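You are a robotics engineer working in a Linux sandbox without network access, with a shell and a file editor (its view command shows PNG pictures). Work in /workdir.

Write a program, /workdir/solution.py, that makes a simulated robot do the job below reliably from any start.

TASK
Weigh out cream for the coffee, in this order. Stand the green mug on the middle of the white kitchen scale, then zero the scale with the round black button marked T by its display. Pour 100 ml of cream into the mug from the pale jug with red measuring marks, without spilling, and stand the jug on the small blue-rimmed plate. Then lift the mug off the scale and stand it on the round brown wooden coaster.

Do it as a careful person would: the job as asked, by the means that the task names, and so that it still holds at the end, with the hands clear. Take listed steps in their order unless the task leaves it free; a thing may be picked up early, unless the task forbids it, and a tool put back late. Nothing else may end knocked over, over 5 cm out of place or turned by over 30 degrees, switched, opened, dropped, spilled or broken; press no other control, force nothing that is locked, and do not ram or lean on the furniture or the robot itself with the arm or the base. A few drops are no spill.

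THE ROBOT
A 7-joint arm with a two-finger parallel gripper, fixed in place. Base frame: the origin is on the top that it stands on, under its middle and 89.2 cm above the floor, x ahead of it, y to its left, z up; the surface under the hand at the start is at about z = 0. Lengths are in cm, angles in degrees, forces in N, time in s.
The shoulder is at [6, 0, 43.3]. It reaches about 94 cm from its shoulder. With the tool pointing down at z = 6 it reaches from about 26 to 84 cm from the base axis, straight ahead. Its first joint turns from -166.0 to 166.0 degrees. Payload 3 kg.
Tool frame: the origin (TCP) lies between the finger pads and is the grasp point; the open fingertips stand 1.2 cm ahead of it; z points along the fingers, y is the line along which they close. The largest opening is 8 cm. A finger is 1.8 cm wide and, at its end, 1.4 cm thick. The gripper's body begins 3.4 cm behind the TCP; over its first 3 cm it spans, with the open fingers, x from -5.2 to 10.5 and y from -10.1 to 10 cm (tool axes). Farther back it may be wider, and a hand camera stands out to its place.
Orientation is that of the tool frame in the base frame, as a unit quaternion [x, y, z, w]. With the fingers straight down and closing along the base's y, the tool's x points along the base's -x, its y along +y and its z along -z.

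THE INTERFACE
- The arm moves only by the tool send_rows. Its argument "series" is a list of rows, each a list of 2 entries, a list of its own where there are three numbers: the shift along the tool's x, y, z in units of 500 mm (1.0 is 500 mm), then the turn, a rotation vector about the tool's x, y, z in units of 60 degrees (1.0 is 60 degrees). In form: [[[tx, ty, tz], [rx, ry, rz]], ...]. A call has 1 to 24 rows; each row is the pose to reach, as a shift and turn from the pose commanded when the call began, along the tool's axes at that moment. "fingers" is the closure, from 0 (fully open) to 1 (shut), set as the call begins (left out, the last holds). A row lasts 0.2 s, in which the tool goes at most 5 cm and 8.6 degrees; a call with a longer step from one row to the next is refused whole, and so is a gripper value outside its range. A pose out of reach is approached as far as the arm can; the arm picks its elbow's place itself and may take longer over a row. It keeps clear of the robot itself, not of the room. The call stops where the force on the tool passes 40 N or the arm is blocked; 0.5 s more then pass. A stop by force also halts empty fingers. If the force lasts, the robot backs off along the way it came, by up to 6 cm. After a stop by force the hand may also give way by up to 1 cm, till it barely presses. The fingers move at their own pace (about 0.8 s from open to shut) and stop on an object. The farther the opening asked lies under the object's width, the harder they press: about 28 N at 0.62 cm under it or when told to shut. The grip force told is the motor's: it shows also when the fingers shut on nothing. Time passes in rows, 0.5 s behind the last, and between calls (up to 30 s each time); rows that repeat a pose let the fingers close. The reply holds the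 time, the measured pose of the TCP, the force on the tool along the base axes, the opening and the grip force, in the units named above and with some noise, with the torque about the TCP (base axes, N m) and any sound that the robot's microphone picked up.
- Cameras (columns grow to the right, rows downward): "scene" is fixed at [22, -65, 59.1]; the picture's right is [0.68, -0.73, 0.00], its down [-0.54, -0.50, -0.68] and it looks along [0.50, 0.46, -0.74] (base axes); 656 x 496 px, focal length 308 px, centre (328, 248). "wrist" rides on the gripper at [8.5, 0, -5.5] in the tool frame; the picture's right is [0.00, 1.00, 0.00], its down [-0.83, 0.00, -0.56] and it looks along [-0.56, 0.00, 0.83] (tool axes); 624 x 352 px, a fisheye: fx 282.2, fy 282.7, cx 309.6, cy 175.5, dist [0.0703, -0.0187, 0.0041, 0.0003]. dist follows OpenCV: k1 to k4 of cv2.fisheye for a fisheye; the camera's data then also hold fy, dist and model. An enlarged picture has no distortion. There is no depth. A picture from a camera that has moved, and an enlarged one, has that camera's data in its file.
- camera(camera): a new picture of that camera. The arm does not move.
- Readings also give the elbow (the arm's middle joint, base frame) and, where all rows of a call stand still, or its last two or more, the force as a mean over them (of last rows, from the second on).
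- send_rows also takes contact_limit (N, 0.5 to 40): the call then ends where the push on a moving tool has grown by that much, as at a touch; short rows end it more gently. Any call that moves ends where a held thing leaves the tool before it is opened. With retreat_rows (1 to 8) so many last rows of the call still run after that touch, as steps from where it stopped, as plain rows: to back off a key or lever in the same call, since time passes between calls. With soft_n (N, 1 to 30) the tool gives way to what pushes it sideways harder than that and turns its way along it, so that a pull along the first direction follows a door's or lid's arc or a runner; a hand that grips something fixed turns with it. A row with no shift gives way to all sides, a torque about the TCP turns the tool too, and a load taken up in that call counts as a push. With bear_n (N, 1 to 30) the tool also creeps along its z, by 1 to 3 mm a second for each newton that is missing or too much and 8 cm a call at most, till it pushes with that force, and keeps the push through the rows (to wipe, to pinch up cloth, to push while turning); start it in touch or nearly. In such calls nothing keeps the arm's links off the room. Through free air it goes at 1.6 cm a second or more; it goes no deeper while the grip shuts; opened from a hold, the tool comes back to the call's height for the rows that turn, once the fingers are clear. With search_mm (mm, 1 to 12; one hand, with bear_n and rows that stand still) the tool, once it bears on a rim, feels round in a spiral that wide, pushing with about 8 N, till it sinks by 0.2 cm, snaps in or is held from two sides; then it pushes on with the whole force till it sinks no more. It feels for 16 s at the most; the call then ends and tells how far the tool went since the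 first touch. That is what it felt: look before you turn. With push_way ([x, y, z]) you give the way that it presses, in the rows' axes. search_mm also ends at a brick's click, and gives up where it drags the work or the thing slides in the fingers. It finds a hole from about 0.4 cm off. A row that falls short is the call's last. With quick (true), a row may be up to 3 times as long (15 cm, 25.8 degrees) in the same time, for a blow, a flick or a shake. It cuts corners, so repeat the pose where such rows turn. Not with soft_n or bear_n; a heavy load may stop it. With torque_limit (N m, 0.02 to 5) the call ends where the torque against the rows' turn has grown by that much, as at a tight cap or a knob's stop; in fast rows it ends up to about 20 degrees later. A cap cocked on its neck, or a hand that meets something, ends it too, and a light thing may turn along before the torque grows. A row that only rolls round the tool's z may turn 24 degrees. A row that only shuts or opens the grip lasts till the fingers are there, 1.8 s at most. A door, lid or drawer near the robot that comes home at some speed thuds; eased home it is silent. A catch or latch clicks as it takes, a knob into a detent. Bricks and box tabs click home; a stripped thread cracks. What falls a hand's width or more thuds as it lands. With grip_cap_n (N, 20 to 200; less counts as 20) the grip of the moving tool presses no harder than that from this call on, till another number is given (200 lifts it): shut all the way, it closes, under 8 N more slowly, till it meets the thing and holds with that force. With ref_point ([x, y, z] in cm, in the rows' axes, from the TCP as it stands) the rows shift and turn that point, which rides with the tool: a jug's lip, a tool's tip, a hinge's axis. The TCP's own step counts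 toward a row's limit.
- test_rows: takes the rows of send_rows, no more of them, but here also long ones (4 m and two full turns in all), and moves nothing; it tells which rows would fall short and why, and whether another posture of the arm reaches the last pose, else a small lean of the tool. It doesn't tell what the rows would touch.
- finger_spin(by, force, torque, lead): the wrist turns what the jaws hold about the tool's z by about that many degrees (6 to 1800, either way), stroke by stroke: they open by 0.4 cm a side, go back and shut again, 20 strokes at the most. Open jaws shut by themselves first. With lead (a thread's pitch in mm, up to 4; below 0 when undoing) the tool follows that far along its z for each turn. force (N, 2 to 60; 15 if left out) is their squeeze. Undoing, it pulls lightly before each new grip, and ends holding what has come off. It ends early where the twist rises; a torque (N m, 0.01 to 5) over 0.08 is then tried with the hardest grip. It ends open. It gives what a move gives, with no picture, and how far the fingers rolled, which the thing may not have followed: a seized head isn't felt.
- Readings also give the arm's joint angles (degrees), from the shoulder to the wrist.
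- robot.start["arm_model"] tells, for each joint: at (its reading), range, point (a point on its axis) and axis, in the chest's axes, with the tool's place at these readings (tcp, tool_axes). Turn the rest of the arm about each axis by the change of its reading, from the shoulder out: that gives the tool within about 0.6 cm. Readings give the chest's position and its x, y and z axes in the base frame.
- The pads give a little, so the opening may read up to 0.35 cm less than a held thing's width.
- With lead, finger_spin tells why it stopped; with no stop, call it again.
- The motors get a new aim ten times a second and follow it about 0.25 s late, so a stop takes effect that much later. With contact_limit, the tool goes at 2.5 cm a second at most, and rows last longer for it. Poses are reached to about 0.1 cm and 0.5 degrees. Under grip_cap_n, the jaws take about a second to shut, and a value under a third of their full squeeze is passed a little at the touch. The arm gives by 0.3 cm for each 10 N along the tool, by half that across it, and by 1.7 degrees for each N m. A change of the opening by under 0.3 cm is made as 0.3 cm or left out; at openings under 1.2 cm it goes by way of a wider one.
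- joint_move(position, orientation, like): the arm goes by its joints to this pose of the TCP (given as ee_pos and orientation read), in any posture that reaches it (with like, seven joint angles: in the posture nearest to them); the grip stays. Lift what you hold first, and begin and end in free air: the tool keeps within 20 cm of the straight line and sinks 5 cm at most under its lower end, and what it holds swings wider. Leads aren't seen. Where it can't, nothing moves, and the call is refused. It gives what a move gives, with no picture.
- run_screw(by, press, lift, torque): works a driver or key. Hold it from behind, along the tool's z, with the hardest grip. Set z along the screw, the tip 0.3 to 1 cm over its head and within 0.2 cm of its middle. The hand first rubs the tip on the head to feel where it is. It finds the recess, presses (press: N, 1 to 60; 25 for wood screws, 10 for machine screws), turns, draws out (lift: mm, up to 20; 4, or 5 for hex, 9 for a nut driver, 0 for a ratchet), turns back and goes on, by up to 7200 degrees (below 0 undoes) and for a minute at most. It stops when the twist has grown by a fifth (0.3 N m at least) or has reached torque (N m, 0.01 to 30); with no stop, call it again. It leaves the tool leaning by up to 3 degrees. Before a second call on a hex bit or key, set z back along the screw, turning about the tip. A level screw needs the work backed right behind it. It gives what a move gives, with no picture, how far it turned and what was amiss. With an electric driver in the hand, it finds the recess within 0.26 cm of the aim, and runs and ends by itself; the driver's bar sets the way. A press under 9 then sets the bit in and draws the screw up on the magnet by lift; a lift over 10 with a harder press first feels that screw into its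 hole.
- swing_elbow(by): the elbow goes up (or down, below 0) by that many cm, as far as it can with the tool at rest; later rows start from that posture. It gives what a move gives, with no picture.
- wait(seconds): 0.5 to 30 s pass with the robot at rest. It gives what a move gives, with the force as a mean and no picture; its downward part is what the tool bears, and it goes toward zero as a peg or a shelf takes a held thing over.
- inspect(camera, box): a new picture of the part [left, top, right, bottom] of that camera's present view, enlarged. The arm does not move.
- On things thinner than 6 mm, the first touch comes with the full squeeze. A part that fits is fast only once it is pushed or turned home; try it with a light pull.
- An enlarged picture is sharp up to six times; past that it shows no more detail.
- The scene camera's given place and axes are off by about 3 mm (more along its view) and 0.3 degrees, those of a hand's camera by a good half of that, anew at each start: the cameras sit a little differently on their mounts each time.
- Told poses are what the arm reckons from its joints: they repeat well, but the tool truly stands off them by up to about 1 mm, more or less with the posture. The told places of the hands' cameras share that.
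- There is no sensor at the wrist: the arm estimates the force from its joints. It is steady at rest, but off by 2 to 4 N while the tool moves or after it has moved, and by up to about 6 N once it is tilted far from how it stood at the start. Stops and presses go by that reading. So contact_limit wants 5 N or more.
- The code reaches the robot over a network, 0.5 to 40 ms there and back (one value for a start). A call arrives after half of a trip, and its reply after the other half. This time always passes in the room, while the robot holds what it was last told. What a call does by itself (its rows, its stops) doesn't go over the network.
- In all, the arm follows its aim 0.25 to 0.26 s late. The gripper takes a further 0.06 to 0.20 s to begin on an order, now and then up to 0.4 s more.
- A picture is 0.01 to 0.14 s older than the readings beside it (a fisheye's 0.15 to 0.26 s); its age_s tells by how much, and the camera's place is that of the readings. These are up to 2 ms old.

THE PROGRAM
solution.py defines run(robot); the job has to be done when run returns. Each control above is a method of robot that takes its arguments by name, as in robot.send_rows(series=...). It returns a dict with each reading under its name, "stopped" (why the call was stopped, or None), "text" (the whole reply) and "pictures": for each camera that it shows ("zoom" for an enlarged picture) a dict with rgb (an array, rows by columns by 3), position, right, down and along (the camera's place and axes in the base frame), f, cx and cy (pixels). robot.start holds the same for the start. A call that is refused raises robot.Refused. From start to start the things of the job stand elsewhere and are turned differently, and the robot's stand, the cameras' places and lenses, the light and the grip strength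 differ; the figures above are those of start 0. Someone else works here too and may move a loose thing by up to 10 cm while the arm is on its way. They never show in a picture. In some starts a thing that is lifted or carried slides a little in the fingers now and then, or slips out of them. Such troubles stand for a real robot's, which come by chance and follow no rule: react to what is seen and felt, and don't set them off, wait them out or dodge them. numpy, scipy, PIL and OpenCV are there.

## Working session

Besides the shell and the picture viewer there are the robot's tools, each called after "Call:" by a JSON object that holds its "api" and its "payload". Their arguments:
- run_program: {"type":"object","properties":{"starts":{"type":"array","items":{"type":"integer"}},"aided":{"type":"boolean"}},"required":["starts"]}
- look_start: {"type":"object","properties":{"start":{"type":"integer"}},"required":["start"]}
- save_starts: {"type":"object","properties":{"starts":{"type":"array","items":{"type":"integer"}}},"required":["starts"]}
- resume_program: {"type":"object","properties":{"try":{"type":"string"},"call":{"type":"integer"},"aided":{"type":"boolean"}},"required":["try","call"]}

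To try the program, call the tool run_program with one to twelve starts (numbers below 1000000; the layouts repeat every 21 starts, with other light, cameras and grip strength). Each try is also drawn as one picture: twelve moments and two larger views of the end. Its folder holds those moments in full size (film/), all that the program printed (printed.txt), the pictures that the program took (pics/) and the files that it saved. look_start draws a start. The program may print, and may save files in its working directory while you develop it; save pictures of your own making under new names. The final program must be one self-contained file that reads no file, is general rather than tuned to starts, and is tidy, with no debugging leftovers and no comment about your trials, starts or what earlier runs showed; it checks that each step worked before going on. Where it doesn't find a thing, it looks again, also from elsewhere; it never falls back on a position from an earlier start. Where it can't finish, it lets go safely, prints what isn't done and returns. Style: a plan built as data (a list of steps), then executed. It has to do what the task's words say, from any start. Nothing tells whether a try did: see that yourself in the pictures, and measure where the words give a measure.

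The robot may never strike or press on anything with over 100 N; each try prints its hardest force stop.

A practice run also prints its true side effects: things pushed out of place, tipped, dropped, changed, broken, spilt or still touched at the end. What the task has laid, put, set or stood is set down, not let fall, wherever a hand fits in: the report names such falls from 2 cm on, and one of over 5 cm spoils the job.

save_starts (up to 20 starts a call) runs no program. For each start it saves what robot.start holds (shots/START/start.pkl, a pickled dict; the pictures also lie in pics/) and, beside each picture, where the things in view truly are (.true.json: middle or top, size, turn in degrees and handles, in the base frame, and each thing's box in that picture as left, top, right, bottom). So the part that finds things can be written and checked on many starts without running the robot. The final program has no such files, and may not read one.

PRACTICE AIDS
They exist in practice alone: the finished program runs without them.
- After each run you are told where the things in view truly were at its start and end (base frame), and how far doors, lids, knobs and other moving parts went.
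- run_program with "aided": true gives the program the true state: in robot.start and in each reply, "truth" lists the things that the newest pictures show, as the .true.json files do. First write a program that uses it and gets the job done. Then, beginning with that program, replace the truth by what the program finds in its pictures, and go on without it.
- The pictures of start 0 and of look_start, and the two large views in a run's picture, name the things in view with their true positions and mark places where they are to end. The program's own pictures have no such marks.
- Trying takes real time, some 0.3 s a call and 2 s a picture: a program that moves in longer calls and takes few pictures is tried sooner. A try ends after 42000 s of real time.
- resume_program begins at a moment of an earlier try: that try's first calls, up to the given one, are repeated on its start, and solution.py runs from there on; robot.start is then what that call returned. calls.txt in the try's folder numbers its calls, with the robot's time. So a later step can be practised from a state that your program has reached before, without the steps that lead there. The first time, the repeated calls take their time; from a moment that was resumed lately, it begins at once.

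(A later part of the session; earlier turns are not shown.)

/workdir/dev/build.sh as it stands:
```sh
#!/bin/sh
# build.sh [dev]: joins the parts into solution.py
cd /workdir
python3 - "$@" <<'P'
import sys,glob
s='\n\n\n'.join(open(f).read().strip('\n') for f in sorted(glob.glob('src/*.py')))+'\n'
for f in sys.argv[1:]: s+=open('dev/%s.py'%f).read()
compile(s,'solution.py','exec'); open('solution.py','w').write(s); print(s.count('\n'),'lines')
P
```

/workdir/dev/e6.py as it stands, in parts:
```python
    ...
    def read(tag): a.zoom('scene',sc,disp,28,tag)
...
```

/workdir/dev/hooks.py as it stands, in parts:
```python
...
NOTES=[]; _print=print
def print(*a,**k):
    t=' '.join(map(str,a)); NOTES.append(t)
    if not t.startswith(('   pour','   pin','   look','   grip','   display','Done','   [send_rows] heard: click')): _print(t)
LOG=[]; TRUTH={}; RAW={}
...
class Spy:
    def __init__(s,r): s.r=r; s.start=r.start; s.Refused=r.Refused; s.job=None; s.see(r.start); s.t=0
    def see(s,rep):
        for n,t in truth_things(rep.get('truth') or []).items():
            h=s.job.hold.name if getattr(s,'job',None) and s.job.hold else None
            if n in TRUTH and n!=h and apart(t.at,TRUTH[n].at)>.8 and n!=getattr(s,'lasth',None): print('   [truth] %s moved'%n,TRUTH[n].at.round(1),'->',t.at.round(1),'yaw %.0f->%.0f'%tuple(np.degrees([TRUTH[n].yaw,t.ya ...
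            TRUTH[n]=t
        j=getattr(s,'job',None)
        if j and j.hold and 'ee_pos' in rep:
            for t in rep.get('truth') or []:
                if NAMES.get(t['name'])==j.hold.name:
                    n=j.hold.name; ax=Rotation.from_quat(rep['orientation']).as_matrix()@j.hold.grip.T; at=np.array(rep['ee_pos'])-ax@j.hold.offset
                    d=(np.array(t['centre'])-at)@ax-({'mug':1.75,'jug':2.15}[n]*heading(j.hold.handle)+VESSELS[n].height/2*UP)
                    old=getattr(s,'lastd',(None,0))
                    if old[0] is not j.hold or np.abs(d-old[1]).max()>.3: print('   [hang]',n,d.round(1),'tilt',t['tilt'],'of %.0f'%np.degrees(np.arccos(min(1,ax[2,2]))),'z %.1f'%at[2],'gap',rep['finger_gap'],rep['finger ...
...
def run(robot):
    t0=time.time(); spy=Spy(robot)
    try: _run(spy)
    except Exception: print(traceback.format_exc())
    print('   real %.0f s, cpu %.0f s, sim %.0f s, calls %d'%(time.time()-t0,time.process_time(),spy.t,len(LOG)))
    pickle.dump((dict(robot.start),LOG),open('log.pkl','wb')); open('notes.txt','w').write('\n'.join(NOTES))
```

Call:
{"api": "run_program", "payload": {"starts": [2,4,7,8,9,11,12,13,14,15,17,18], "aided": true}}

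```text
start 2: the program ran to its end; ended at 14 s after 8 calls; force stops 0; side effects: green mug is still touched; picture: runs/015_start2/film.png
truly, at the start (base frame, cm): green mug middle [26.1, 29.2, 4.9], turned 148.0 degrees; kitchen scale pan top [56.0, 20.1, 1.8], turned 0.0 degrees; kitchen scale tare button middle [61.5, 9.7, 1.9], slid to -0.0 (shut 0.0, open 0.2); pitcher of cream middle [75.9, 32.8, 6.0], turned -97.0 degrees; used side plate middle [88.7, 5.6, 1.0], turned 90.0 degrees; birch coaster middle [21.2, 4.7, 0.4], turned -30.0 degrees
truly, at the end (base frame, cm): green mug middle [25.9, 29.2, 9.6], turned 145.0 degrees; kitchen scale pan top [56.0, 20.1, 1.8], turned 0.0 degrees; pitcher of cream middle [75.9, 32.8, 6.0], turned -97.0 degrees; used side plate middle [88.7, 5.6, 1.0], turned 90.0 degrees; birch coaster middle [21.2, 4.7, 0.4], turned -30.0 degrees; kitchen scale middle [56.0, 18.3, 0.9], turned 0.0 degrees
truly, parts that move: kitchen scale tare button slides from 0 (shut) to 2 (open) mm: -0 at the start, -0 to -0 on the way, -0 at the end
Traceback (most recent call last):
  File "solution.py", line 1517, in run
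    try: _run(spy)
         ~~~~^^^^^
  File "solution.py", line 1437, in _run
    skill(job, *arguments)
    ~~~~~^^^^^^^^^^^^^^^^^
  File "solution.py", line 1311, in stand
    self.pick_up(name, lambda options: self.set_downs(options, name, base))
    ~~~~~~~~~~~~^^^^^^^^^^^^^^^^^^^^^^^^^^^^^^^^^^^^^^^^^^^^^^^^^^^^^^^^^^^
  File "solution.py", line 1226, in pick_up
    self.arm.follow(self.hold, plan.paths[2][0, 1:], 1.0)
    ~~~~~~~~~~~~~~~^^^^^^^^^^^^^^^^^^^^^^^^^^^^^^^^^^^^^^
  File "solution.py", line 970, in follow
    stopped = self.glide(frame, goal, pace)
  File "solution.py", line 954, in glide
    reply = self.note(self.robot.send_rows(series=self.rows(p, axes), **options))
                      ~~~~~~~~~~~~~~~~~~~~^^^^^^^^^^^^^^^^^^^^^^^^^^^^^^^^^^^^^^
  File "solution.py", line 1484, in call
    s.see(rep); j=s.job; s.t=rep.get('time_s',s.t)
    ~~~~~^^^^^
  File "solution.py", line 1478, in see
    if old[0] is not j.hold or np.abs(d-old[1]).max()>.3: print('   [hang]',n,d.round(1),'tilt',t['tilt'],'of %.0f'%np.degrees(np.arccos(min(1,ax[2,2]))),'z %.1f'%at[2],'gap',rep['finger_gap'],rep['finger_force'],'t',rep['time_s']); s.lastd=(j.hold,d)
       ~~~^^^
TypeError: 'function' object is not subscriptable

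   real 34 s, cpu 1 s, sim 12 s, calls 7

start 4: the program ran to its end; ended at 19 s after 9 calls; force stops 0; side effects: green mug is still touched; picture: runs/015_start4/film.png
truly, at the start (base frame, cm): green mug middle [30.0, 71.7, 4.9], turned 99.0 degrees; kitchen scale pan top [20.1, 52.3, 1.8], turned -90.0 degrees; kitchen scale tare button middle [9.7, 46.8, 1.9], slid to -0.0 (shut 0.0, open 0.2); pitcher of cream middle [27.8, 19.9, 6.0], turned 40.0 degrees; used side plate middle [1.1, 28.7, 1.0], turned 153.0 degrees; birch coaster middle [9.1, 84.0, 0.4], turned 121.0 degrees
truly, at the end (base frame, cm): green mug middle [29.5, 71.6, 9.4], turned 105.0 degrees; kitchen scale pan top [20.1, 52.3, 1.8], turned -90.0 degrees; kitchen scale tare button middle [9.7, 46.8, 1.9], slid to -0.0 (shut 0.0, open 0.2); pitcher of cream middle [27.8, 19.9, 6.0], turned 40.0 degrees; used side plate middle [1.1, 28.7, 1.0], turned 153.0 degrees; birch coaster middle [9.1, 84.0, 0.4], turned 121.0 degrees; kitchen scale middle [18.3, 52.3, 0.9], turned -90.0 degrees
truly, parts that move: kitchen scale tare button slides from 0 (shut) to 2 (open) mm: -0 at the start, -0 to -0 on the way, -0 at the end
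Traceback (most recent call last):
  File "solution.py", line 1517, in run
    try: _run(spy)
         ~~~~^^^^^
  File "solution.py", line 1437, in _run
    skill(job, *arguments)
    ~~~~~^^^^^^^^^^^^^^^^^
  File "solution.py", line 1311, in stand
    self.pick_up(name, lambda options: self.set_downs(options, name, base))
    ~~~~~~~~~~~~^^^^^^^^^^^^^^^^^^^^^^^^^^^^^^^^^^^^^^^^^^^^^^^^^^^^^^^^^^^
  File "solution.py", line 1226, in pick_up
    self.arm.follow(self.hold, plan.paths[2][0, 1:], 1.0)
    ~~~~~~~~~~~~~~~^^^^^^^^^^^^^^^^^^^^^^^^^^^^^^^^^^^^^^
  File "solution.py", line 970, in follow
    stopped = self.glide(frame, goal, pace)
  File "solution.py", line 954, in glide
    reply = self.note(self.robot.send_rows(series=self.rows(p, axes), **options))
                      ~~~~~~~~~~~~~~~~~~~~^^^^^^^^^^^^^^^^^^^^^^^^^^^^^^^^^^^^^^
  File "solution.py", line 1484, in call
    s.see(rep); j=s.job; s.t=rep.get('time_s',s.t)
    ~~~~~^^^^^
  File "solution.py", line 1478, in see
    if old[0] is not j.hold or np.abs(d-old[1]).max()>.3: print('   [hang]',n,d.round(1),'tilt',t['tilt'],'of %.0f'%np.degrees(np.arccos(min(1,ax[2,2]))),'z %.1f'%at[2],'gap',rep['finger_gap'],rep['finger_force'],'t',rep['time_s']); s.lastd=(j.hold,d)
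       ~~~^^^
TypeError: 'function' object is not subscriptable

   real 51 s, cpu 1 s, sim 17 s, calls 8

start 7: the program ran to its end; ended at 30 s after 21 calls; force stops 0; side effects: green mug is still touched; picture: runs/015_start7/film.png
truly, at the start (base frame, cm): green mug middle [23.5, 16.8, 4.9], turned -157.0 degrees; kitchen scale pan top [52.8, 10.1, 1.8], turned 0.0 degrees; kitchen scale tare button middle [58.3, -0.3, 1.9], slid to -0.0 (shut 0.0, open 0.2); pitcher of cream middle [74.3, 14.2, 6.0], turned -156.0 degrees; used side plate middle [83.5, -11.6, 1.0], turned 8.0 degrees; birch coaster middle [32.4, -10.2, 0.4], turned -139.0 degrees; kitchen scale middle [52.8, 8.3, 0.9], turned 0.0 degrees
truly, at the end (base frame, cm): green mug middle [25.0, 7.1, 9.7], turned -149.0 degrees; kitchen scale pan top [52.8, 10.1, 1.8], turned 0.0 degrees; pitcher of cream middle [74.3, 14.2, 6.0], turned -156.0 degrees; used side plate middle [83.5, -11.6, 1.0], turned 8.0 degrees; birch coaster middle [32.4, -10.2, 0.4], turned -139.0 degrees; kitchen scale middle [52.8, 8.3, 0.9], turned 0.0 degrees
truly, parts that move: kitchen scale tare button slides from 0 (shut) to 2 (open) mm: -0 at the start, -0 to -0 on the way, -0 at the end
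   [truth] mug moved [25.1 17.5  0. ] -> [26.1 12.1  0. ] yaw -157->-154 tilt 0 t 5.3 tcp [26.45, 20.73, 17.0]
   [crutch] mug
Trying to mug to scale: the mug is no longer where it was.
   [truth] mug moved [26.1 12.1  0. ] -> [26.7  8.6  0. ] yaw -154->-154 tilt 0 t 6.4 tcp [26.43, 20.74, 17.01]
The mug has been moved.
Traceback (most recent call last):
  File "solution.py", line 1517, in run
    try: _run(spy)
         ~~~~^^^^^
  File "solution.py", line 1437, in _run
    skill(job, *arguments)
    ~~~~~^^^^^^^^^^^^^^^^^
  File "solution.py", line 1311, in stand
    self.pick_up(name, lambda options: self.set_downs(options, name, base))
    ~~~~~~~~~~~~^^^^^^^^^^^^^^^^^^^^^^^^^^^^^^^^^^^^^^^^^^^^^^^^^^^^^^^^^^^
  File "solution.py", line 1226, in pick_up
    self.arm.follow(self.hold, plan.paths[2][0, 1:], 1.0)
    ~~~~~~~~~~~~~~~^^^^^^^^^^^^^^^^^^^^^^^^^^^^^^^^^^^^^^
  File "solution.py", line 970, in follow
    stopped = self.glide(frame, goal, pace)
  File "solution.py", line 954, in glide
    reply = self.note(self.robot.send_rows(series=self.rows(p, axes), **options))
                      ~~~~~~~~~~~~~~~~~~~~^^^^^^^^^^^^^^^^^^^^^^^^^^^^^^^^^^^^^^
  File "solution.py", line 1484, in call
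    s.see(rep); j=s.job; s.t=rep.get('time_s',s.t)
    ~~~~~^^^^^
  File "solution.py", line 1478, in see
    if old[0] is not j.hold or np.abs(d-old[1]).max()>.3: print('   [hang]',n,d.round(1),'tilt',t['tilt'],'of %.0f'%np.degrees(np.arccos(min(1,ax[2,2]))),'z %.1f'%at[2],'gap',rep['finger_gap'],rep['finger_force'],'t',rep['time_s']); s.lastd=(j.hold,d)
       ~~~^^^
TypeError: 'function' object is not subscriptable

   real 150 s, cpu 3 s, sim 28 s, calls 20

start 8: the program ran to its end; ended at 15 s after 8 calls; force stops 0; side effects: green mug is still touched; picture: runs/015_start8/film.png
truly, at the start (base frame, cm): green mug middle [13.3, 31.6, 4.9], turned 158.0 degrees; kitchen scale pan top [38.2, 27.0, 1.8], turned 45.0 degrees; pitcher of cream middle [48.0, 54.5, 6.0], turned 69.0 degrees; used side plate middle [74.0, 43.6, 1.0], turned 3.0 degrees; birch coaster middle [28.6, -0.6, 0.4], turned -137.0 degrees
truly, at the end (base frame, cm): green mug middle [13.1, 31.5, 9.4], turned 156.0 degrees; kitchen scale pan top [38.2, 27.0, 1.8], turned 45.0 degrees; pitcher of cream middle [48.0, 54.5, 6.0], turned 69.0 degrees; used side plate middle [74.0, 43.6, 1.0], turned 3.0 degrees; birch coaster middle [28.6, -0.6, 0.4], turned -137.0 degrees; kitchen scale middle [39.5, 25.7, 0.9], turned 45.0 degrees
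Traceback (most recent call last):
  File "solution.py", line 1517, in run
    try: _run(spy)
         ~~~~^^^^^
  File "solution.py", line 1437, in _run
    skill(job, *arguments)
    ~~~~~^^^^^^^^^^^^^^^^^
  File "solution.py", line 1311, in stand
    self.pick_up(name, lambda options: self.set_downs(options, name, base))
    ~~~~~~~~~~~~^^^^^^^^^^^^^^^^^^^^^^^^^^^^^^^^^^^^^^^^^^^^^^^^^^^^^^^^^^^
  File "solution.py", line 1226, in pick_up
    self.arm.follow(self.hold, plan.paths[2][0, 1:], 1.0)
    ~~~~~~~~~~~~~~~^^^^^^^^^^^^^^^^^^^^^^^^^^^^^^^^^^^^^^
  File "solution.py", line 970, in follow
    stopped = self.glide(frame, goal, pace)
  File "solution.py", line 954, in glide
    reply = self.note(self.robot.send_rows(series=self.rows(p, axes), **options))
                      ~~~~~~~~~~~~~~~~~~~~^^^^^^^^^^^^^^^^^^^^^^^^^^^^^^^^^^^^^^
  File "solution.py", line 1484, in call
    s.see(rep); j=s.job; s.t=rep.get('time_s',s.t)
    ~~~~~^^^^^
  File "solution.py", line 1478, in see
    if old[0] is not j.hold or np.abs(d-old[1]).max()>.3: print('   [hang]',n,d.round(1),'tilt',t['tilt'],'of %.0f'%np.degrees(np.arccos(min(1,ax[2,2]))),'z %.1f'%at[2],'gap',rep['finger_gap'],rep['finger_force'],'t',rep['time_s']); s.lastd=(j.hold,d)
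       ~~~^^^
TypeError: 'function' object is not subscriptable

   real 34 s, cpu 1 s, sim 13 s, calls 7

start 9: the program ran to its end; ended at 34 s after 23 calls; force stops 0; side effects: green mug is still touched; picture: runs/015_start9/film.png
truly, at the start (base frame, cm): green mug middle [36.0, -5.9, 4.9], turned -4.0 degrees; kitchen scale pan top [57.4, -29.0, 1.8], turned -45.0 degrees; kitchen scale tare button middle [54.0, -40.2, 1.9], slid to -0.0 (shut 0.0, open 0.2); pitcher of cream middle [79.9, -35.1, 6.0], turned -101.0 degrees; used side plate middle [65.2, -58.2, 1.0], turned 64.0 degrees; birch coaster middle [32.3, -34.6, 0.4], turned 155.0 degrees
truly, at the end (base frame, cm): green mug middle [24.6, -7.7, 6.3], turned -6.0 degrees; kitchen scale pan top [57.4, -29.0, 1.8], turned -45.0 degrees; pitcher of cream middle [79.9, -35.1, 6.0], turned -101.0 degrees; used side plate middle [65.2, -58.2, 1.0], turned 64.0 degrees; birch coaster middle [32.3, -34.6, 0.4], turned 155.0 degrees; kitchen scale middle [56.2, -30.2, 0.9], turned -45.0 degrees
truly, parts that move: kitchen scale tare button slides from 0 (shut) to 2 (open) mm: -0 at the start, -0 to -0 on the way, -0 at the end
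   [truth] mug moved [34.3 -5.8  0. ] -> [28.  -6.1  0. ] yaw -4->-6 tilt 0 t 6.9 tcp [34.83, -9.51, 12.83]
   [crutch] mug
Trying to mug to scale: the mug is no longer where it was.
   [truth] mug moved [27.6 -6.2  0. ] -> [24.4 -6.4  0. ] yaw -6->-7 tilt 0 t 8.0 tcp [34.83, -9.52, 12.85]
The mug has been moved.
   [crutch] mug
Traceback (most recent call last):
  File "solution.py", line 1517, in run
    try: _run(spy)
         ~~~~^^^^^
  File "solution.py", line 1437, in _run
    skill(job, *arguments)
    ~~~~~^^^^^^^^^^^^^^^^^
  File "solution.py", line 1311, in stand
    self.pick_up(name, lambda options: self.set_downs(options, name, base))
    ~~~~~~~~~~~~^^^^^^^^^^^^^^^^^^^^^^^^^^^^^^^^^^^^^^^^^^^^^^^^^^^^^^^^^^^
  File "solution.py", line 1226, in pick_up
    self.arm.follow(self.hold, plan.paths[2][0, 1:], 1.0)
    ~~~~~~~~~~~~~~~^^^^^^^^^^^^^^^^^^^^^^^^^^^^^^^^^^^^^^
  File "solution.py", line 970, in follow
    stopped = self.glide(frame, goal, pace)
  File "solution.py", line 954, in glide
    reply = self.note(self.robot.send_rows(series=self.rows(p, axes), **options))
                      ~~~~~~~~~~~~~~~~~~~~^^^^^^^^^^^^^^^^^^^^^^^^^^^^^^^^^^^^^^
  File "solution.py", line 1484, in call
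    s.see(rep); j=s.job; s.t=rep.get('time_s',s.t)
    ~~~~~^^^^^
  File "solution.py", line 1478, in see
    if old[0] is not j.hold or np.abs(d-old[1]).max()>.3: print('   [hang]',n,d.round(1),'tilt',t['tilt'],'of %.0f'%np.degrees(np.arccos(min(1,ax[2,2]))),'z %.1f'%at[2],'gap',rep['finger_gap'],rep['finger_force'],'t',rep['time_s']); s.lastd=(j.hold,d)
       ~~~^^^
TypeError: 'function' object is not subscriptable

   real 164 s, cpu 4 s, sim 32 s, calls 22

start 11: the program ran to its end; ended at 13 s after 8 calls; force stops 0; side effects: green mug is still touched; picture: runs/015_start11/film.png
truly, at the start (base frame, cm): green mug middle [28.2, 26.8, 4.9], turned 101.0 degrees; kitchen scale pan top [46.5, 39.5, 1.8], turned 45.0 degrees; kitchen scale tare button middle [57.7, 36.1, 1.9], slid to -0.0 (shut 0.0, open 0.2); pitcher of cream middle [60.2, 64.2, 6.0], turned -148.0 degrees; used side plate middle [77.5, 33.8, 1.0], turned -38.0 degrees; birch coaster middle [57.3, 15.8, 0.4], turned -79.0 degrees; kitchen scale middle [47.7, 38.2, 0.9], turned 45.0 degrees
truly, at the end (base frame, cm): green mug middle [28.0, 26.7, 9.5], turned 101.0 degrees; kitchen scale pan top [46.5, 39.5, 1.8], turned 45.0 degrees; kitchen scale tare button middle [57.7, 36.1, 1.9], slid to -0.0 (shut 0.0, open 0.2); pitcher of cream middle [60.2, 64.2, 6.0], turned -148.0 degrees; used side plate middle [77.5, 33.8, 1.0], turned -38.0 degrees; birch coaster middle [57.3, 15.8, 0.4], turned -79.0 degrees; kitchen scale middle [47.7, 38.2, 0.9], turned 45.0 degrees
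truly, parts that move: kitchen scale tare button slides from 0 (shut) to 2 (open) mm: -0 at the start, -0 to -0 on the way, -0 at the end
Traceback (most recent call last):
  File "solution.py", line 1517, in run
    try: _run(spy)
         ~~~~^^^^^
  File "solution.py", line 1437, in _run
    skill(job, *arguments)
    ~~~~~^^^^^^^^^^^^^^^^^
  File "solution.py", line 1311, in stand
    self.pick_up(name, lambda options: self.set_downs(options, name, base))
    ~~~~~~~~~~~~^^^^^^^^^^^^^^^^^^^^^^^^^^^^^^^^^^^^^^^^^^^^^^^^^^^^^^^^^^^
  File "solution.py", line 1226, in pick_up
    self.arm.follow(self.hold, plan.paths[2][0, 1:], 1.0)
    ~~~~~~~~~~~~~~~^^^^^^^^^^^^^^^^^^^^^^^^^^^^^^^^^^^^^^
  File "solution.py", line 970, in follow
    stopped = self.glide(frame, goal, pace)
  File "solution.py", line 954, in glide
    reply = self.note(self.robot.send_rows(series=self.rows(p, axes), **options))
                      ~~~~~~~~~~~~~~~~~~~~^^^^^^^^^^^^^^^^^^^^^^^^^^^^^^^^^^^^^^
  File "solution.py", line 1484, in call
    s.see(rep); j=s.job; s.t=rep.get('time_s',s.t)
    ~~~~~^^^^^
  File "solution.py", line 1478, in see
    if old[0] is not j.hold or np.abs(d-old[1]).max()>.3: print('   [hang]',n,d.round(1),'tilt',t['tilt'],'of %.0f'%np.degrees(np.arccos(min(1,ax[2,2]))),'z %.1f'%at[2],'gap',rep['finger_gap'],rep['finger_force'],'t',rep['time_s']); s.lastd=(j.hold,d)
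       ~~~^^^
TypeError: 'function' object is not subscriptable

   real 32 s, cpu 1 s, sim 11 s, calls 7

start 12: the program ran to its end; ended at 13 s after 8 calls; force stops 0; side effects: green mug is still touched; picture: runs/015_start12/film.png
truly, at the start (base frame, cm): green mug middle [26.1, 30.6, 4.9], turned 119.0 degrees; kitchen scale pan top [50.3, 20.1, 1.8], turned 0.0 degrees; kitchen scale tare button middle [55.8, 9.7, 1.9], slid to -0.0 (shut 0.0, open 0.2); pitcher of cream middle [68.1, 32.0, 6.0], turned -35.0 degrees; used side plate middle [81.1, 4.3, 1.0], turned -135.0 degrees; birch coaster middle [23.1, 1.8, 0.4], turned 135.0 degrees; kitchen scale middle [50.3, 18.3, 0.9], turned 0.0 degrees
truly, at the end (base frame, cm): green mug middle [25.9, 30.6, 9.4], turned 116.0 degrees; kitchen scale pan top [50.3, 20.1, 1.8], turned 0.0 degrees; pitcher of cream middle [68.1, 32.0, 6.0], turned -35.0 degrees; used side plate middle [81.1, 4.3, 1.0], turned -135.0 degrees; birch coaster middle [23.1, 1.8, 0.4], turned 135.0 degrees; kitchen scale middle [50.3, 18.3, 0.9], turned 0.0 degrees
truly, parts that move: kitchen scale tare button slides from 0 (shut) to 2 (open) mm: -0 at the start, -0 to -0 on the way, -0 at the end
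Traceback (most recent call last):
  File "solution.py", line 1517, in run
    try: _run(spy)
         ~~~~^^^^^
  File "solution.py", line 1437, in _run
    skill(job, *arguments)
    ~~~~~^^^^^^^^^^^^^^^^^
  File "solution.py", line 1311, in stand
    self.pick_up(name, lambda options: self.set_downs(options, name, base))
    ~~~~~~~~~~~~^^^^^^^^^^^^^^^^^^^^^^^^^^^^^^^^^^^^^^^^^^^^^^^^^^^^^^^^^^^
  File "solution.py", line 1226, in pick_up
    self.arm.follow(self.hold, plan.paths[2][0, 1:], 1.0)
    ~~~~~~~~~~~~~~~^^^^^^^^^^^^^^^^^^^^^^^^^^^^^^^^^^^^^^
  File "solution.py", line 970, in follow
    stopped = self.glide(frame, goal, pace)
  File "solution.py", line 954, in glide
    reply = self.note(self.robot.send_rows(series=self.rows(p, axes), **options))
                      ~~~~~~~~~~~~~~~~~~~~^^^^^^^^^^^^^^^^^^^^^^^^^^^^^^^^^^^^^^
  File "solution.py", line 1484, in call
    s.see(rep); j=s.job; s.t=rep.get('time_s',s.t)
    ~~~~~^^^^^
  File "solution.py", line 1478, in see
    if old[0] is not j.hold or np.abs(d-old[1]).max()>.3: print('   [hang]',n,d.round(1),'tilt',t['tilt'],'of %.0f'%np.degrees(np.arccos(min(1,ax[2,2]))),'z %.1f'%at[2],'gap',rep['finger_gap'],rep['finger_force'],'t',rep['time_s']); s.lastd=(j.hold,d)
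       ~~~^^^
TypeError: 'function' object is not subscriptable

   real 34 s, cpu 1 s, sim 12 s, calls 7

start 13: the program ran to its end; ended at 13 s after 8 calls; force stops 0; side effects: green mug is still touched; picture: runs/015_start13/film.png
truly, at the start (base frame, cm): green mug middle [23.7, 25.1, 4.9], turned 64.0 degrees; kitchen scale pan top [46.1, 15.1, 1.8], turned 0.0 degrees; kitchen scale tare button middle [51.6, 4.7, 1.9], slid to -0.0 (shut 0.0, open 0.2); pitcher of cream middle [74.0, 27.6, 6.0], turned 179.0 degrees; used side plate middle [68.7, 4.9, 1.0], turned -93.0 degrees; birch coaster middle [22.0, 6.9, 0.4], turned -92.0 degrees; kitchen scale middle [46.1, 13.3, 0.9], turned 0.0 degrees
truly, at the end (base frame, cm): green mug middle [23.5, 25.1, 9.4], turned 63.0 degrees; kitchen scale pan top [46.1, 15.1, 1.8], turned 0.0 degrees; kitchen scale tare button middle [51.6, 4.7, 1.9], slid to -0.0 (shut 0.0, open 0.2); pitcher of cream middle [74.0, 27.6, 6.0], turned 179.0 degrees; used side plate middle [68.7, 4.9, 1.0], turned -93.0 degrees; birch coaster middle [22.0, 6.9, 0.4], turned -92.0 degrees; kitchen scale middle [46.1, 13.3, 0.9], turned 0.0 degrees
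truly, parts that move: kitchen scale tare button slides from 0 (shut) to 2 (open) mm: -0 at the start, -0 to -0 on the way, -0 at the end
Traceback (most recent call last):
  File "solution.py", line 1517, in run
    try: _run(spy)
         ~~~~^^^^^
  File "solution.py", line 1437, in _run
    skill(job, *arguments)
    ~~~~~^^^^^^^^^^^^^^^^^
  File "solution.py", line 1311, in stand
    self.pick_up(name, lambda options: self.set_downs(options, name, base))
    ~~~~~~~~~~~~^^^^^^^^^^^^^^^^^^^^^^^^^^^^^^^^^^^^^^^^^^^^^^^^^^^^^^^^^^^
  File "solution.py", line 1226, in pick_up
    self.arm.follow(self.hold, plan.paths[2][0, 1:], 1.0)
    ~~~~~~~~~~~~~~~^^^^^^^^^^^^^^^^^^^^^^^^^^^^^^^^^^^^^^
  File "solution.py", line 970, in follow
    stopped = self.glide(frame, goal, pace)
  File "solution.py", line 954, in glide
    reply = self.note(self.robot.send_rows(series=self.rows(p, axes), **options))
                      ~~~~~~~~~~~~~~~~~~~~^^^^^^^^^^^^^^^^^^^^^^^^^^^^^^^^^^^^^^
  File "solution.py", line 1484, in call
    s.see(rep); j=s.job; s.t=rep.get('time_s',s.t)
    ~~~~~^^^^^
  File "solution.py", line 1478, in see
    if old[0] is not j.hold or np.abs(d-old[1]).max()>.3: print('   [hang]',n,d.round(1),'tilt',t['tilt'],'of %.0f'%np.degrees(np.arccos(min(1,ax[2,2]))),'z %.1f'%at[2],'gap',rep['finger_gap'],rep['finger_force'],'t',rep['time_s']); s.lastd=(j.hold,d)
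       ~~~^^^
TypeError: 'function' object is not subscriptable

   real 31 s, cpu 1 s, sim 11 s, calls 7

start 14: the program ran to its end; ended at 12 s after 8 calls; force stops 0; side effects: green mug is still touched; picture: runs/015_start14/film.png
truly, at the start (base frame, cm): green mug middle [26.3, 28.8, 4.9], turned 119.0 degrees; kitchen scale pan top [49.8, 20.1, 1.8], turned 0.0 degrees; kitchen scale tare button middle [55.3, 9.7, 1.9], slid to -0.0 (shut 0.0, open 0.2); pitcher of cream middle [70.1, 3.9, 6.0], turned -171.0 degrees; used side plate middle [93.0, 6.2, 1.0], turned -10.0 degrees; birch coaster middle [25.9, 1.8, 0.4], turned -156.0 degrees; kitchen scale middle [49.8, 18.3, 0.9], turned 0.0 degrees
truly, at the end (base frame, cm): green mug middle [26.2, 28.8, 9.4], turned 117.0 degrees; kitchen scale pan top [49.8, 20.1, 1.8], turned 0.0 degrees; pitcher of cream middle [70.1, 3.9, 6.0], turned -171.0 degrees; used side plate middle [93.0, 6.2, 1.0], turned -10.0 degrees; birch coaster middle [25.9, 1.8, 0.4], turned -156.0 degrees; kitchen scale middle [49.8, 18.3, 0.9], turned 0.0 degrees
truly, parts that move: kitchen scale tare button slides from 0 (shut) to 2 (open) mm: -0 at the start, -0 to -0 on the way, -0 at the end
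Traceback (most recent call last):
  File "solution.py", line 1517, in run
    try: _run(spy)
         ~~~~^^^^^
  File "solution.py", line 1437, in _run
    skill(job, *arguments)
    ~~~~~^^^^^^^^^^^^^^^^^
  File "solution.py", line 1311, in stand
    self.pick_up(name, lambda options: self.set_downs(options, name, base))
    ~~~~~~~~~~~~^^^^^^^^^^^^^^^^^^^^^^^^^^^^^^^^^^^^^^^^^^^^^^^^^^^^^^^^^^^
  File "solution.py", line 1226, in pick_up
    self.arm.follow(self.hold, plan.paths[2][0, 1:], 1.0)
    ~~~~~~~~~~~~~~~^^^^^^^^^^^^^^^^^^^^^^^^^^^^^^^^^^^^^^
  File "solution.py", line 970, in follow
    stopped = self.glide(frame, goal, pace)
  File "solution.py", line 954, in glide
    reply = self.note(self.robot.send_rows(series=self.rows(p, axes), **options))
                      ~~~~~~~~~~~~~~~~~~~~^^^^^^^^^^^^^^^^^^^^^^^^^^^^^^^^^^^^^^
  File "solution.py", line 1484, in call
    s.see(rep); j=s.job; s.t=rep.get('time_s',s.t)
    ~~~~~^^^^^
  File "solution.py", line 1478, in see
    if old[0] is not j.hold or np.abs(d-old[1]).max()>.3: print('   [hang]',n,d.round(1),'tilt',t['tilt'],'of %.0f'%np.degrees(np.arccos(min(1,ax[2,2]))),'z %.1f'%at[2],'gap',rep['finger_gap'],rep['finger_force'],'t',rep['time_s']); s.lastd=(j.hold,d)
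       ~~~^^^
TypeError: 'function' object is not subscriptable

   real 31 s, cpu 1 s, sim 10 s, calls 7

start 15: the program ran to its end; ended at 15 s after 9 calls; force stops 0; side effects: green mug is still touched; picture: runs/015_start15/film.png
truly, at the start (base frame, cm): green mug middle [18.6, 32.2, 4.9], turned -172.0 degrees; kitchen scale pan top [39.7, 20.1, 1.8], turned 0.0 degrees; kitchen scale tare button middle [45.2, 9.7, 1.9], slid to -0.0 (shut 0.0, open 0.2); pitcher of cream middle [58.9, 33.0, 6.0], turned 27.0 degrees; used side plate middle [76.7, -1.5, 1.0], turned 49.0 degrees; birch coaster middle [22.0, 12.5, 0.4], turned 76.0 degrees
truly, at the end (base frame, cm): green mug middle [18.6, 31.8, 9.5], turned -166.0 degrees; kitchen scale pan top [39.7, 20.1, 1.8], turned 0.0 degrees; pitcher of cream middle [58.9, 33.0, 6.0], turned 27.0 degrees; used side plate middle [76.7, -1.5, 1.0], turned 49.0 degrees; birch coaster middle [22.0, 12.5, 0.4], turned 76.0 degrees; kitchen scale middle [39.7, 18.3, 0.9], turned 0.0 degrees
truly, parts that move: kitchen scale tare button slides from 0 (shut) to 2 (open) mm: -0 at the start, -0 to -0 on the way, -0 at the end
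Traceback (most recent call last):
  File "solution.py", line 1517, in run
    try: _run(spy)
         ~~~~^^^^^
  File "solution.py", line 1437, in _run
    skill(job, *arguments)
    ~~~~~^^^^^^^^^^^^^^^^^
  File "solution.py", line 1311, in stand
    self.pick_up(name, lambda options: self.set_downs(options, name, base))
    ~~~~~~~~~~~~^^^^^^^^^^^^^^^^^^^^^^^^^^^^^^^^^^^^^^^^^^^^^^^^^^^^^^^^^^^
  File "solution.py", line 1226, in pick_up
    self.arm.follow(self.hold, plan.paths[2][0, 1:], 1.0)
    ~~~~~~~~~~~~~~~^^^^^^^^^^^^^^^^^^^^^^^^^^^^^^^^^^^^^^
  File "solution.py", line 970, in follow
    stopped = self.glide(frame, goal, pace)
  File "solution.py", line 954, in glide
    reply = self.note(self.robot.send_rows(series=self.rows(p, axes), **options))
                      ~~~~~~~~~~~~~~~~~~~~^^^^^^^^^^^^^^^^^^^^^^^^^^^^^^^^^^^^^^
  File "solution.py", line 1484, in call
    s.see(rep); j=s.job; s.t=rep.get('time_s',s.t)
    ~~~~~^^^^^
  File "solution.py", line 1478, in see
    if old[0] is not j.hold or np.abs(d-old[1]).max()>.3: print('   [hang]',n,d.round(1),'tilt',t['tilt'],'of %.0f'%np.degrees(np.arccos(min(1,ax[2,2]))),'z %.1f'%at[2],'gap',rep['finger_gap'],rep['finger_force'],'t',rep['time_s']); s.lastd=(j.hold,d)
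       ~~~^^^
TypeError: 'function' object is not subscriptable

   real 36 s, cpu 1 s, sim 13 s, calls 8

start 17: the program ran to its end; ended at 14 s after 8 calls; force stops 0; side effects: green mug is still touched; picture: runs/015_start17/film.png
truly, at the start (base frame, cm): green mug middle [44.4, -8.0, 4.9], turned 151.0 degrees; kitchen scale pan top [59.1, -30.7, 1.8], turned -45.0 degrees; kitchen scale tare button middle [55.7, -41.9, 1.9], slid to -0.0 (shut 0.0, open 0.2); pitcher of cream middle [74.5, -39.5, 6.0], turned -145.0 degrees; used side plate middle [60.1, -62.3, 1.0], turned -130.0 degrees; birch coaster middle [20.2, -24.2, 0.4], turned -121.0 degrees; kitchen scale middle [57.9, -31.9, 0.9], turned -45.0 degrees
truly, at the end (base frame, cm): green mug middle [44.4, -7.8, 9.5], turned 152.0 degrees; kitchen scale pan top [59.1, -30.7, 1.8], turned -45.0 degrees; kitchen scale tare button middle [55.7, -41.9, 1.9], slid to -0.0 (shut 0.0, open 0.2); pitcher of cream middle [74.5, -39.5, 6.0], turned -145.0 degrees; used side plate middle [60.1, -62.3, 1.0], turned -130.0 degrees; birch coaster middle [20.2, -24.2, 0.4], turned -121.0 degrees; kitchen scale middle [57.9, -31.9, 0.9], turned -45.0 degrees
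truly, parts that move: kitchen scale tare button slides from 0 (shut) to 2 (open) mm: -0 at the start, -0 to -0 on the way, -0 at the end
Traceback (most recent call last):
  File "solution.py", line 1517, in run
    try: _run(spy)
         ~~~~^^^^^
  File "solution.py", line 1437, in _run
    skill(job, *arguments)
    ~~~~~^^^^^^^^^^^^^^^^^
  File "solution.py", line 1311, in stand
    self.pick_up(name, lambda options: self.set_downs(options, name, base))
    ~~~~~~~~~~~~^^^^^^^^^^^^^^^^^^^^^^^^^^^^^^^^^^^^^^^^^^^^^^^^^^^^^^^^^^^
  File "solution.py", line 1226, in pick_up
    self.arm.follow(self.hold, plan.paths[2][0, 1:], 1.0)
    ~~~~~~~~~~~~~~~^^^^^^^^^^^^^^^^^^^^^^^^^^^^^^^^^^^^^^
  File "solution.py", line 970, in follow
    stopped = self.glide(frame, goal, pace)
  File "solution.py", line 954, in glide
    reply = self.note(self.robot.send_rows(series=self.rows(p, axes), **options))
                      ~~~~~~~~~~~~~~~~~~~~^^^^^^^^^^^^^^^^^^^^^^^^^^^^^^^^^^^^^^
  File "solution.py", line 1484, in call
    s.see(rep); j=s.job; s.t=rep.get('time_s',s.t)
    ~~~~~^^^^^
  File "solution.py", line 1478, in see
    if old[0] is not j.hold or np.abs(d-old[1]).max()>.3: print('   [hang]',n,d.round(1),'tilt',t['tilt'],'of %.0f'%np.degrees(np.arccos(min(1,ax[2,2]))),'z %.1f'%at[2],'gap',rep['finger_gap'],rep['finger_force'],'t',rep['time_s']); s.lastd=(j.hold,d)
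       ~~~^^^
TypeError: 'function' object is not subscriptable

   real 36 s, cpu 1 s, sim 12 s, calls 7

start 18: the program ran to its end; ended at 13 s after 8 calls; force stops 0; side effects: green mug is still touched; picture: runs/015_start18/film.png
truly, at the start (base frame, cm): green mug middle [28.1, 31.7, 4.9], turned -67.0 degrees; kitchen scale pan top [51.8, 20.1, 1.8], turned 0.0 degrees; kitchen scale tare button middle [57.3, 9.7, 1.9], slid to -0.0 (shut 0.0, open 0.2); pitcher of cream middle [83.6, 29.0, 6.0], turned -178.0 degrees; used side plate middle [79.8, 9.8, 1.0], turned -167.0 degrees; birch coaster middle [25.8, 14.8, 0.4], turned 97.0 degrees; kitchen scale middle [51.8, 18.3, 0.9], turned 0.0 degrees
truly, at the end (base frame, cm): green mug middle [27.9, 31.5, 9.5], turned -67.0 degrees; kitchen scale pan top [51.8, 20.1, 1.8], turned 0.0 degrees; pitcher of cream middle [83.6, 29.0, 6.0], turned -178.0 degrees; used side plate middle [79.8, 9.8, 1.0], turned -167.0 degrees; birch coaster middle [25.8, 14.8, 0.4], turned 97.0 degrees; kitchen scale middle [51.8, 18.3, 0.9], turned 0.0 degrees
truly, parts that move: kitchen scale tare button slides from 0 (shut) to 2 (open) mm: -0 at the start, -0 to -0 on the way, -0 at the end
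Traceback (most recent call last):
  File "solution.py", line 1517, in run
    try: _run(spy)
         ~~~~^^^^^
  File "solution.py", line 1437, in _run
    skill(job, *arguments)
    ~~~~~^^^^^^^^^^^^^^^^^
  File "solution.py", line 1311, in stand
    self.pick_up(name, lambda options: self.set_downs(options, name, base))
    ~~~~~~~~~~~~^^^^^^^^^^^^^^^^^^^^^^^^^^^^^^^^^^^^^^^^^^^^^^^^^^^^^^^^^^^
  File "solution.py", line 1226, in pick_up
    self.arm.follow(self.hold, plan.paths[2][0, 1:], 1.0)
    ~~~~~~~~~~~~~~~^^^^^^^^^^^^^^^^^^^^^^^^^^^^^^^^^^^^^^
  File "solution.py", line 970, in follow
    stopped = self.glide(frame, goal, pace)
  File "solution.py", line 954, in glide
    reply = self.note(self.robot.send_rows(series=self.rows(p, axes), **options))
                      ~~~~~~~~~~~~~~~~~~~~^^^^^^^^^^^^^^^^^^^^^^^^^^^^^^^^^^^^^^
  File "solution.py", line 1484, in call
    s.see(rep); j=s.job; s.t=rep.get('time_s',s.t)
    ~~~~~^^^^^
  File "solution.py", line 1478, in see
    if old[0] is not j.hold or np.abs(d-old[1]).max()>.3: print('   [hang]',n,d.round(1),'tilt',t['tilt'],'of %.0f'%np.degrees(np.arccos(min(1,ax[2,2]))),'z %.1f'%at[2],'gap',rep['finger_gap'],rep['finger_force'],'t',rep['time_s']); s.lastd=(j.hold,d)
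       ~~~^^^
TypeError: 'function' object is not subscriptable

   real 32 s, cpu 2 s, sim 11 s, calls 7
```

```bash
cd /workdir && python3 - <<'E'
s=open('dev/hooks.py').read()
s=s.replace("s.job=None; s.see(r.start)","s.job=None; s.lastd=(None,0); s.lasth=None; s.see(r.start)")
s=s.replace("old=getattr(s,'lastd',(None,0))","old=s.lastd")
s=s.replace("except Exception: print(traceback.format_exc())","except Exception as e: NOTES.append(traceback.format_exc()); _print('CRASH',repr(e)[:150],traceback.extract_tb(e.__traceback__)[-1].lineno)")
s=s.replace("""    if not t.startswith(('   pour','   pin','   look','   grip','   display','Done','   [send_rows] heard: click')): _print(t)""","""    if t.startswith(('Trying','Not done','The scale shows','   real')): _print(t[:160])""")
open('dev/hooks.py','w').write(s)
E
sh dev/build.sh hooks crutch exp1
```

```text
1546 lines
```

Call:
{"api": "run_program", "payload": {"starts": [2,4,7,8,9,12,13,14], "aided": true}}

```text
start 2: the program ran to its end; ended at 101 s after 78 calls; force stops 0; side effects: none; picture: runs/016_start2/film.png
truly, at the start (base frame, cm): green mug middle [26.1, 29.2, 4.9], turned 148.0 degrees; kitchen scale pan top [56.0, 20.1, 1.8], turned 0.0 degrees; kitchen scale tare button middle [61.5, 9.7, 1.9], slid to -0.0 (shut 0.0, open 0.2); pitcher of cream middle [75.9, 32.8, 6.0], turned -97.0 degrees; used side plate middle [88.7, 5.6, 1.0], turned 90.0 degrees; birch coaster middle [21.2, 4.7, 0.4], turned -30.0 degrees
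truly, at the end (base frame, cm): green mug middle [54.6, 21.8, 6.7], turned 123.0 degrees; kitchen scale tare button middle [61.5, 9.7, 1.9], slid to -0.0 (shut 0.0, open 0.2); pitcher of cream middle [75.9, 32.8, 6.0], turned -97.0 degrees; used side plate middle [88.7, 5.6, 1.0], turned 90.0 degrees; birch coaster middle [21.2, 4.7, 0.4], turned -30.0 degrees; kitchen scale middle [56.0, 18.3, 0.9], turned 0.0 degrees
truly, parts that move: kitchen scale tare button slides from 0 (shut) to 2 (open) mm: -0 at the start, -0 to -0 on the way, -0 at the end
Trying to mug to scale: the mug is no longer where it was.
Trying to mug to coaster: no grip on the mug lets the arm do the rest.
Trying to mug to coaster: no grip on the mug lets the arm do the rest.
Trying to mug to coaster: no grip on the mug lets the arm do the rest.
Trying to mug to coaster: no grip on the mug lets the arm do the rest.
Trying to mug to coaster: no grip on the mug lets the arm do the rest.
Not done: mug to coaster; mug to scale; mug to coaster.
   real 405 s, cpu 23 s, sim 100 s, calls 78

start 4: the program ran to its end; ended at 61 s after 42 calls; force stops 0; side effects: coaster was pushed out of place; green mug is still touched; picture: runs/016_start4/film.png
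truly, at the start (base frame, cm): green mug middle [30.0, 71.7, 4.9], turned 99.0 degrees; kitchen scale pan top [20.1, 52.3, 1.8], turned -90.0 degrees; kitchen scale tare button middle [9.7, 46.8, 1.9], slid to -0.0 (shut 0.0, open 0.2); pitcher of cream middle [27.8, 19.9, 6.0], turned 40.0 degrees; used side plate middle [1.1, 28.7, 1.0], turned 153.0 degrees; birch coaster middle [9.1, 84.0, 0.4], turned 121.0 degrees
truly, at the end (base frame, cm): green mug middle [20.7, 53.8, 6.8], turned 49.0 degrees; pitcher of cream middle [27.8, 19.9, 6.0], turned 40.0 degrees; used side plate middle [1.1, 28.7, 1.0], turned 153.0 degrees; birch coaster middle [7.3, 89.3, 0.4], turned 122.0 degrees; kitchen scale middle [18.3, 52.3, 0.9], turned -90.0 degrees
truly, parts that move: kitchen scale tare button slides from 0 (shut) to 2 (open) mm: -0 at the start, -0 to -0 on the way, -0 at the end
Trying to mug to coaster: there is no way on with the mug held like this.
CRASH Trouble('the mug did not come to stand where it should') 1256
   real 196 s, cpu 5 s, sim 61 s, calls 42

start 7: the program ran to its end; ended at 63 s after 44 calls; force stops 0; side effects: green mug is still touched; picture: runs/016_start7/film.png
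truly, at the start (base frame, cm): green mug middle [23.5, 16.8, 4.9], turned -157.0 degrees; kitchen scale pan top [52.8, 10.1, 1.8], turned 0.0 degrees; kitchen scale tare button middle [58.3, -0.3, 1.9], slid to -0.0 (shut 0.0, open 0.2); pitcher of cream middle [74.3, 14.2, 6.0], turned -156.0 degrees; used side plate middle [83.5, -11.6, 1.0], turned 8.0 degrees; birch coaster middle [32.4, -10.2, 0.4], turned -139.0 degrees; kitchen scale middle [52.8, 8.3, 0.9], turned 0.0 degrees
truly, at the end (base frame, cm): green mug middle [52.1, 11.3, 6.9], turned 133.0 degrees; pitcher of cream middle [74.3, 14.2, 6.0], turned -156.0 degrees; used side plate middle [83.5, -11.6, 1.0], turned 8.0 degrees; birch coaster middle [32.4, -10.2, 0.4], turned -139.0 degrees; kitchen scale middle [52.8, 8.3, 0.9], turned 0.0 degrees
truly, parts that move: kitchen scale tare button slides from 0 (shut) to 2 (open) mm: -0 at the start, -0 to -0 on the way, -0 at the end
Trying to mug to coaster: the mug did not come to stand where it should.
CRASH Trouble('the mug did not come to stand where it should') 1256
   real 204 s, cpu 5 s, sim 63 s, calls 44

start 8: the program ran to its end; ended at 129 s after 89 calls; force stops 0; side effects: none; picture: runs/016_start8/film.png
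truly, at the start (base frame, cm): green mug middle [13.3, 31.6, 4.9], turned 158.0 degrees; kitchen scale pan top [38.2, 27.0, 1.8], turned 45.0 degrees; pitcher of cream middle [48.0, 54.5, 6.0], turned 69.0 degrees; used side plate middle [74.0, 43.6, 1.0], turned 3.0 degrees; birch coaster middle [28.6, -0.6, 0.4], turned -137.0 degrees
truly, at the end (base frame, cm): green mug middle [26.8, -1.9, 5.7], turned -113.0 degrees; kitchen scale pan top [38.2, 27.0, 1.8], turned 45.0 degrees; kitchen scale tare button middle [49.4, 23.5, 1.9], slid to -0.0 (shut 0.0, open 0.2); pitcher of cream middle [48.0, 54.5, 6.0], turned 69.0 degrees; used side plate middle [74.0, 43.6, 1.0], turned 3.0 degrees; birch coaster middle [28.6, -0.6, 0.4], turned -137.0 degrees
truly, parts that move: kitchen scale tare button slides from 0 (shut) to 2 (open) mm: -0 at the start, -0 to -0 on the way, -0 at the end
   real 424 s, cpu 11 s, sim 129 s, calls 89

start 9: the program ran to its end; ended at 100 s after 73 calls; force stops 0; side effects: green mug tipped; picture: runs/016_start9/film.png
truly, at the start (base frame, cm): green mug middle [36.0, -5.9, 4.9], turned -4.0 degrees; kitchen scale pan top [57.4, -29.0, 1.8], turned -45.0 degrees; kitchen scale tare button middle [54.0, -40.2, 1.9], slid to -0.0 (shut 0.0, open 0.2); pitcher of cream middle [79.9, -35.1, 6.0], turned -101.0 degrees; used side plate middle [65.2, -58.2, 1.0], turned 64.0 degrees; birch coaster middle [32.3, -34.6, 0.4], turned 155.0 degrees
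truly, at the end (base frame, cm): green mug middle [53.9, -27.3, 5.4], turned 63.0 degrees; kitchen scale pan top [57.5, -29.1, 1.8], turned -45.0 degrees; kitchen scale tare button middle [54.2, -40.4, 1.9], slid to -0.0 (shut 0.0, open 0.2); pitcher of cream middle [79.9, -35.1, 6.0], turned -101.0 degrees; used side plate middle [65.2, -58.2, 1.0], turned 64.0 degrees; birch coaster middle [32.3, -34.6, 0.4], turned 155.0 degrees; kitchen scale middle [56.3, -30.4, 0.9], turned -45.0 degrees
truly, parts that move: kitchen scale tare button slides from 0 (shut) to 2 (open) mm: -0 at the start, -0 to -0 on the way, -0 at the end
Trying to mug to scale: a move was cut short (stopped in row 17: the held thing left the tool; the commanded pose is now the measured one).
Trying to mug to scale: a move was cut short (the arm fell short).
Trying to mug to scale: a move was cut short (the arm fell short).
Trying to mug to scale: a move was cut short (the arm fell short).
Trying to mug to scale: a move was cut short (the arm fell short).
Not done: mug to scale; mug to coaster; mug to scale; mug to coaster.
   real 493 s, cpu 10 s, sim 100 s, calls 73

start 12: the program ran to its end; ended at 154 s after 116 calls; force stops 0; side effects: none; picture: runs/016_start12/film.png
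truly, at the start (base frame, cm): green mug middle [26.1, 30.6, 4.9], turned 119.0 degrees; kitchen scale pan top [50.3, 20.1, 1.8], turned 0.0 degrees; kitchen scale tare button middle [55.8, 9.7, 1.9], slid to -0.0 (shut 0.0, open 0.2); pitcher of cream middle [68.1, 32.0, 6.0], turned -35.0 degrees; used side plate middle [81.1, 4.3, 1.0], turned -135.0 degrees; birch coaster middle [23.1, 1.8, 0.4], turned 135.0 degrees; kitchen scale middle [50.3, 18.3, 0.9], turned 0.0 degrees
truly, at the end (base frame, cm): green mug middle [49.0, 21.8, 6.7], turned 125.0 degrees; kitchen scale tare button middle [55.8, 9.7, 1.9], slid to -0.0 (shut 0.0, open 0.2); pitcher of cream middle [68.1, 32.0, 6.0], turned -35.0 degrees; used side plate middle [81.1, 4.3, 1.0], turned -135.0 degrees; birch coaster middle [23.1, 1.8, 0.4], turned 135.0 degrees; kitchen scale middle [50.3, 18.3, 0.9], turned 0.0 degrees
truly, parts that move: kitchen scale tare button slides from 0 (shut) to 2 (open) mm: -0 at the start, -0 to -0 on the way, -0 at the end
Trying to mug to coaster: there is no way on with the mug held like this.
Trying to mug to coaster: there is no way on with the mug held like this.
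Trying to mug to coaster: there is no way on with the mug held like this.
Trying to mug to coaster: there is no way on with the mug held like this.
Trying to mug to coaster: there is no way on with the mug held like this.
Not done: mug to coaster; mug to scale; mug to coaster.
   real 506 s, cpu 21 s, sim 154 s, calls 116

start 13: the program ran to its end; ended at 84 s after 66 calls; force stops 0; side effects: none; picture: runs/016_start13/film.png
truly, at the start (base frame, cm): green mug middle [23.7, 25.1, 4.9], turned 64.0 degrees; kitchen scale pan top [46.1, 15.1, 1.8], turned 0.0 degrees; kitchen scale tare button middle [51.6, 4.7, 1.9], slid to -0.0 (shut 0.0, open 0.2); pitcher of cream middle [74.0, 27.6, 6.0], turned 179.0 degrees; used side plate middle [68.7, 4.9, 1.0], turned -93.0 degrees; birch coaster middle [22.0, 6.9, 0.4], turned -92.0 degrees; kitchen scale middle [46.1, 13.3, 0.9], turned 0.0 degrees
truly, at the end (base frame, cm): green mug middle [46.1, 16.3, 6.7], turned 79.0 degrees; kitchen scale tare button middle [51.6, 4.7, 1.9], slid to -0.0 (shut 0.0, open 0.2); pitcher of cream middle [74.0, 27.6, 6.0], turned 179.0 degrees; used side plate middle [68.7, 4.9, 1.0], turned -93.0 degrees; birch coaster middle [22.0, 6.9, 0.4], turned -92.0 degrees
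truly, parts that move: kitchen scale tare button slides from 0 (shut) to 2 (open) mm: -0 at the start, -0 to -0 on the way, -0 at the end
Trying to mug to coaster: no grip on the mug lets the arm do the rest.
Trying to mug to coaster: no grip on the mug lets the arm do the rest.
Trying to mug to coaster: no grip on the mug lets the arm do the rest.
Trying to mug to coaster: no grip on the mug lets the arm do the rest.
Trying to mug to coaster: no grip on the mug lets the arm do the rest.
Not done: mug to coaster; mug to scale; mug to coaster.
   real 300 s, cpu 19 s, sim 84 s, calls 66

start 14: the program ran to its end; ended at 135 s after 90 calls; force stops 0; side effects: none; picture: runs/016_start14/film.png
truly, at the start (base frame, cm): green mug middle [26.3, 28.8, 4.9], turned 119.0 degrees; kitchen scale pan top [49.8, 20.1, 1.8], turned 0.0 degrees; kitchen scale tare button middle [55.3, 9.7, 1.9], slid to -0.0 (shut 0.0, open 0.2); pitcher of cream middle [70.1, 3.9, 6.0], turned -171.0 degrees; used side plate middle [93.0, 6.2, 1.0], turned -10.0 degrees; birch coaster middle [25.9, 1.8, 0.4], turned -156.0 degrees; kitchen scale middle [49.8, 18.3, 0.9], turned 0.0 degrees
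truly, at the end (base frame, cm): green mug middle [23.9, 2.0, 5.7], turned 175.0 degrees; kitchen scale pan top [49.8, 20.1, 1.8], turned 0.0 degrees; pitcher of cream middle [70.1, 3.9, 6.0], turned -171.0 degrees; used side plate middle [93.0, 6.2, 1.0], turned -10.0 degrees; birch coaster middle [25.9, 1.8, 0.4], turned -156.0 degrees; kitchen scale middle [49.8, 18.3, 0.9], turned 0.0 degrees
truly, parts that move: kitchen scale tare button slides from 0 (shut) to 2 (open) mm: -0 at the start, -0 to -0 on the way, -0 at the end
   real 450 s, cpu 12 s, sim 135 s, calls 90
```

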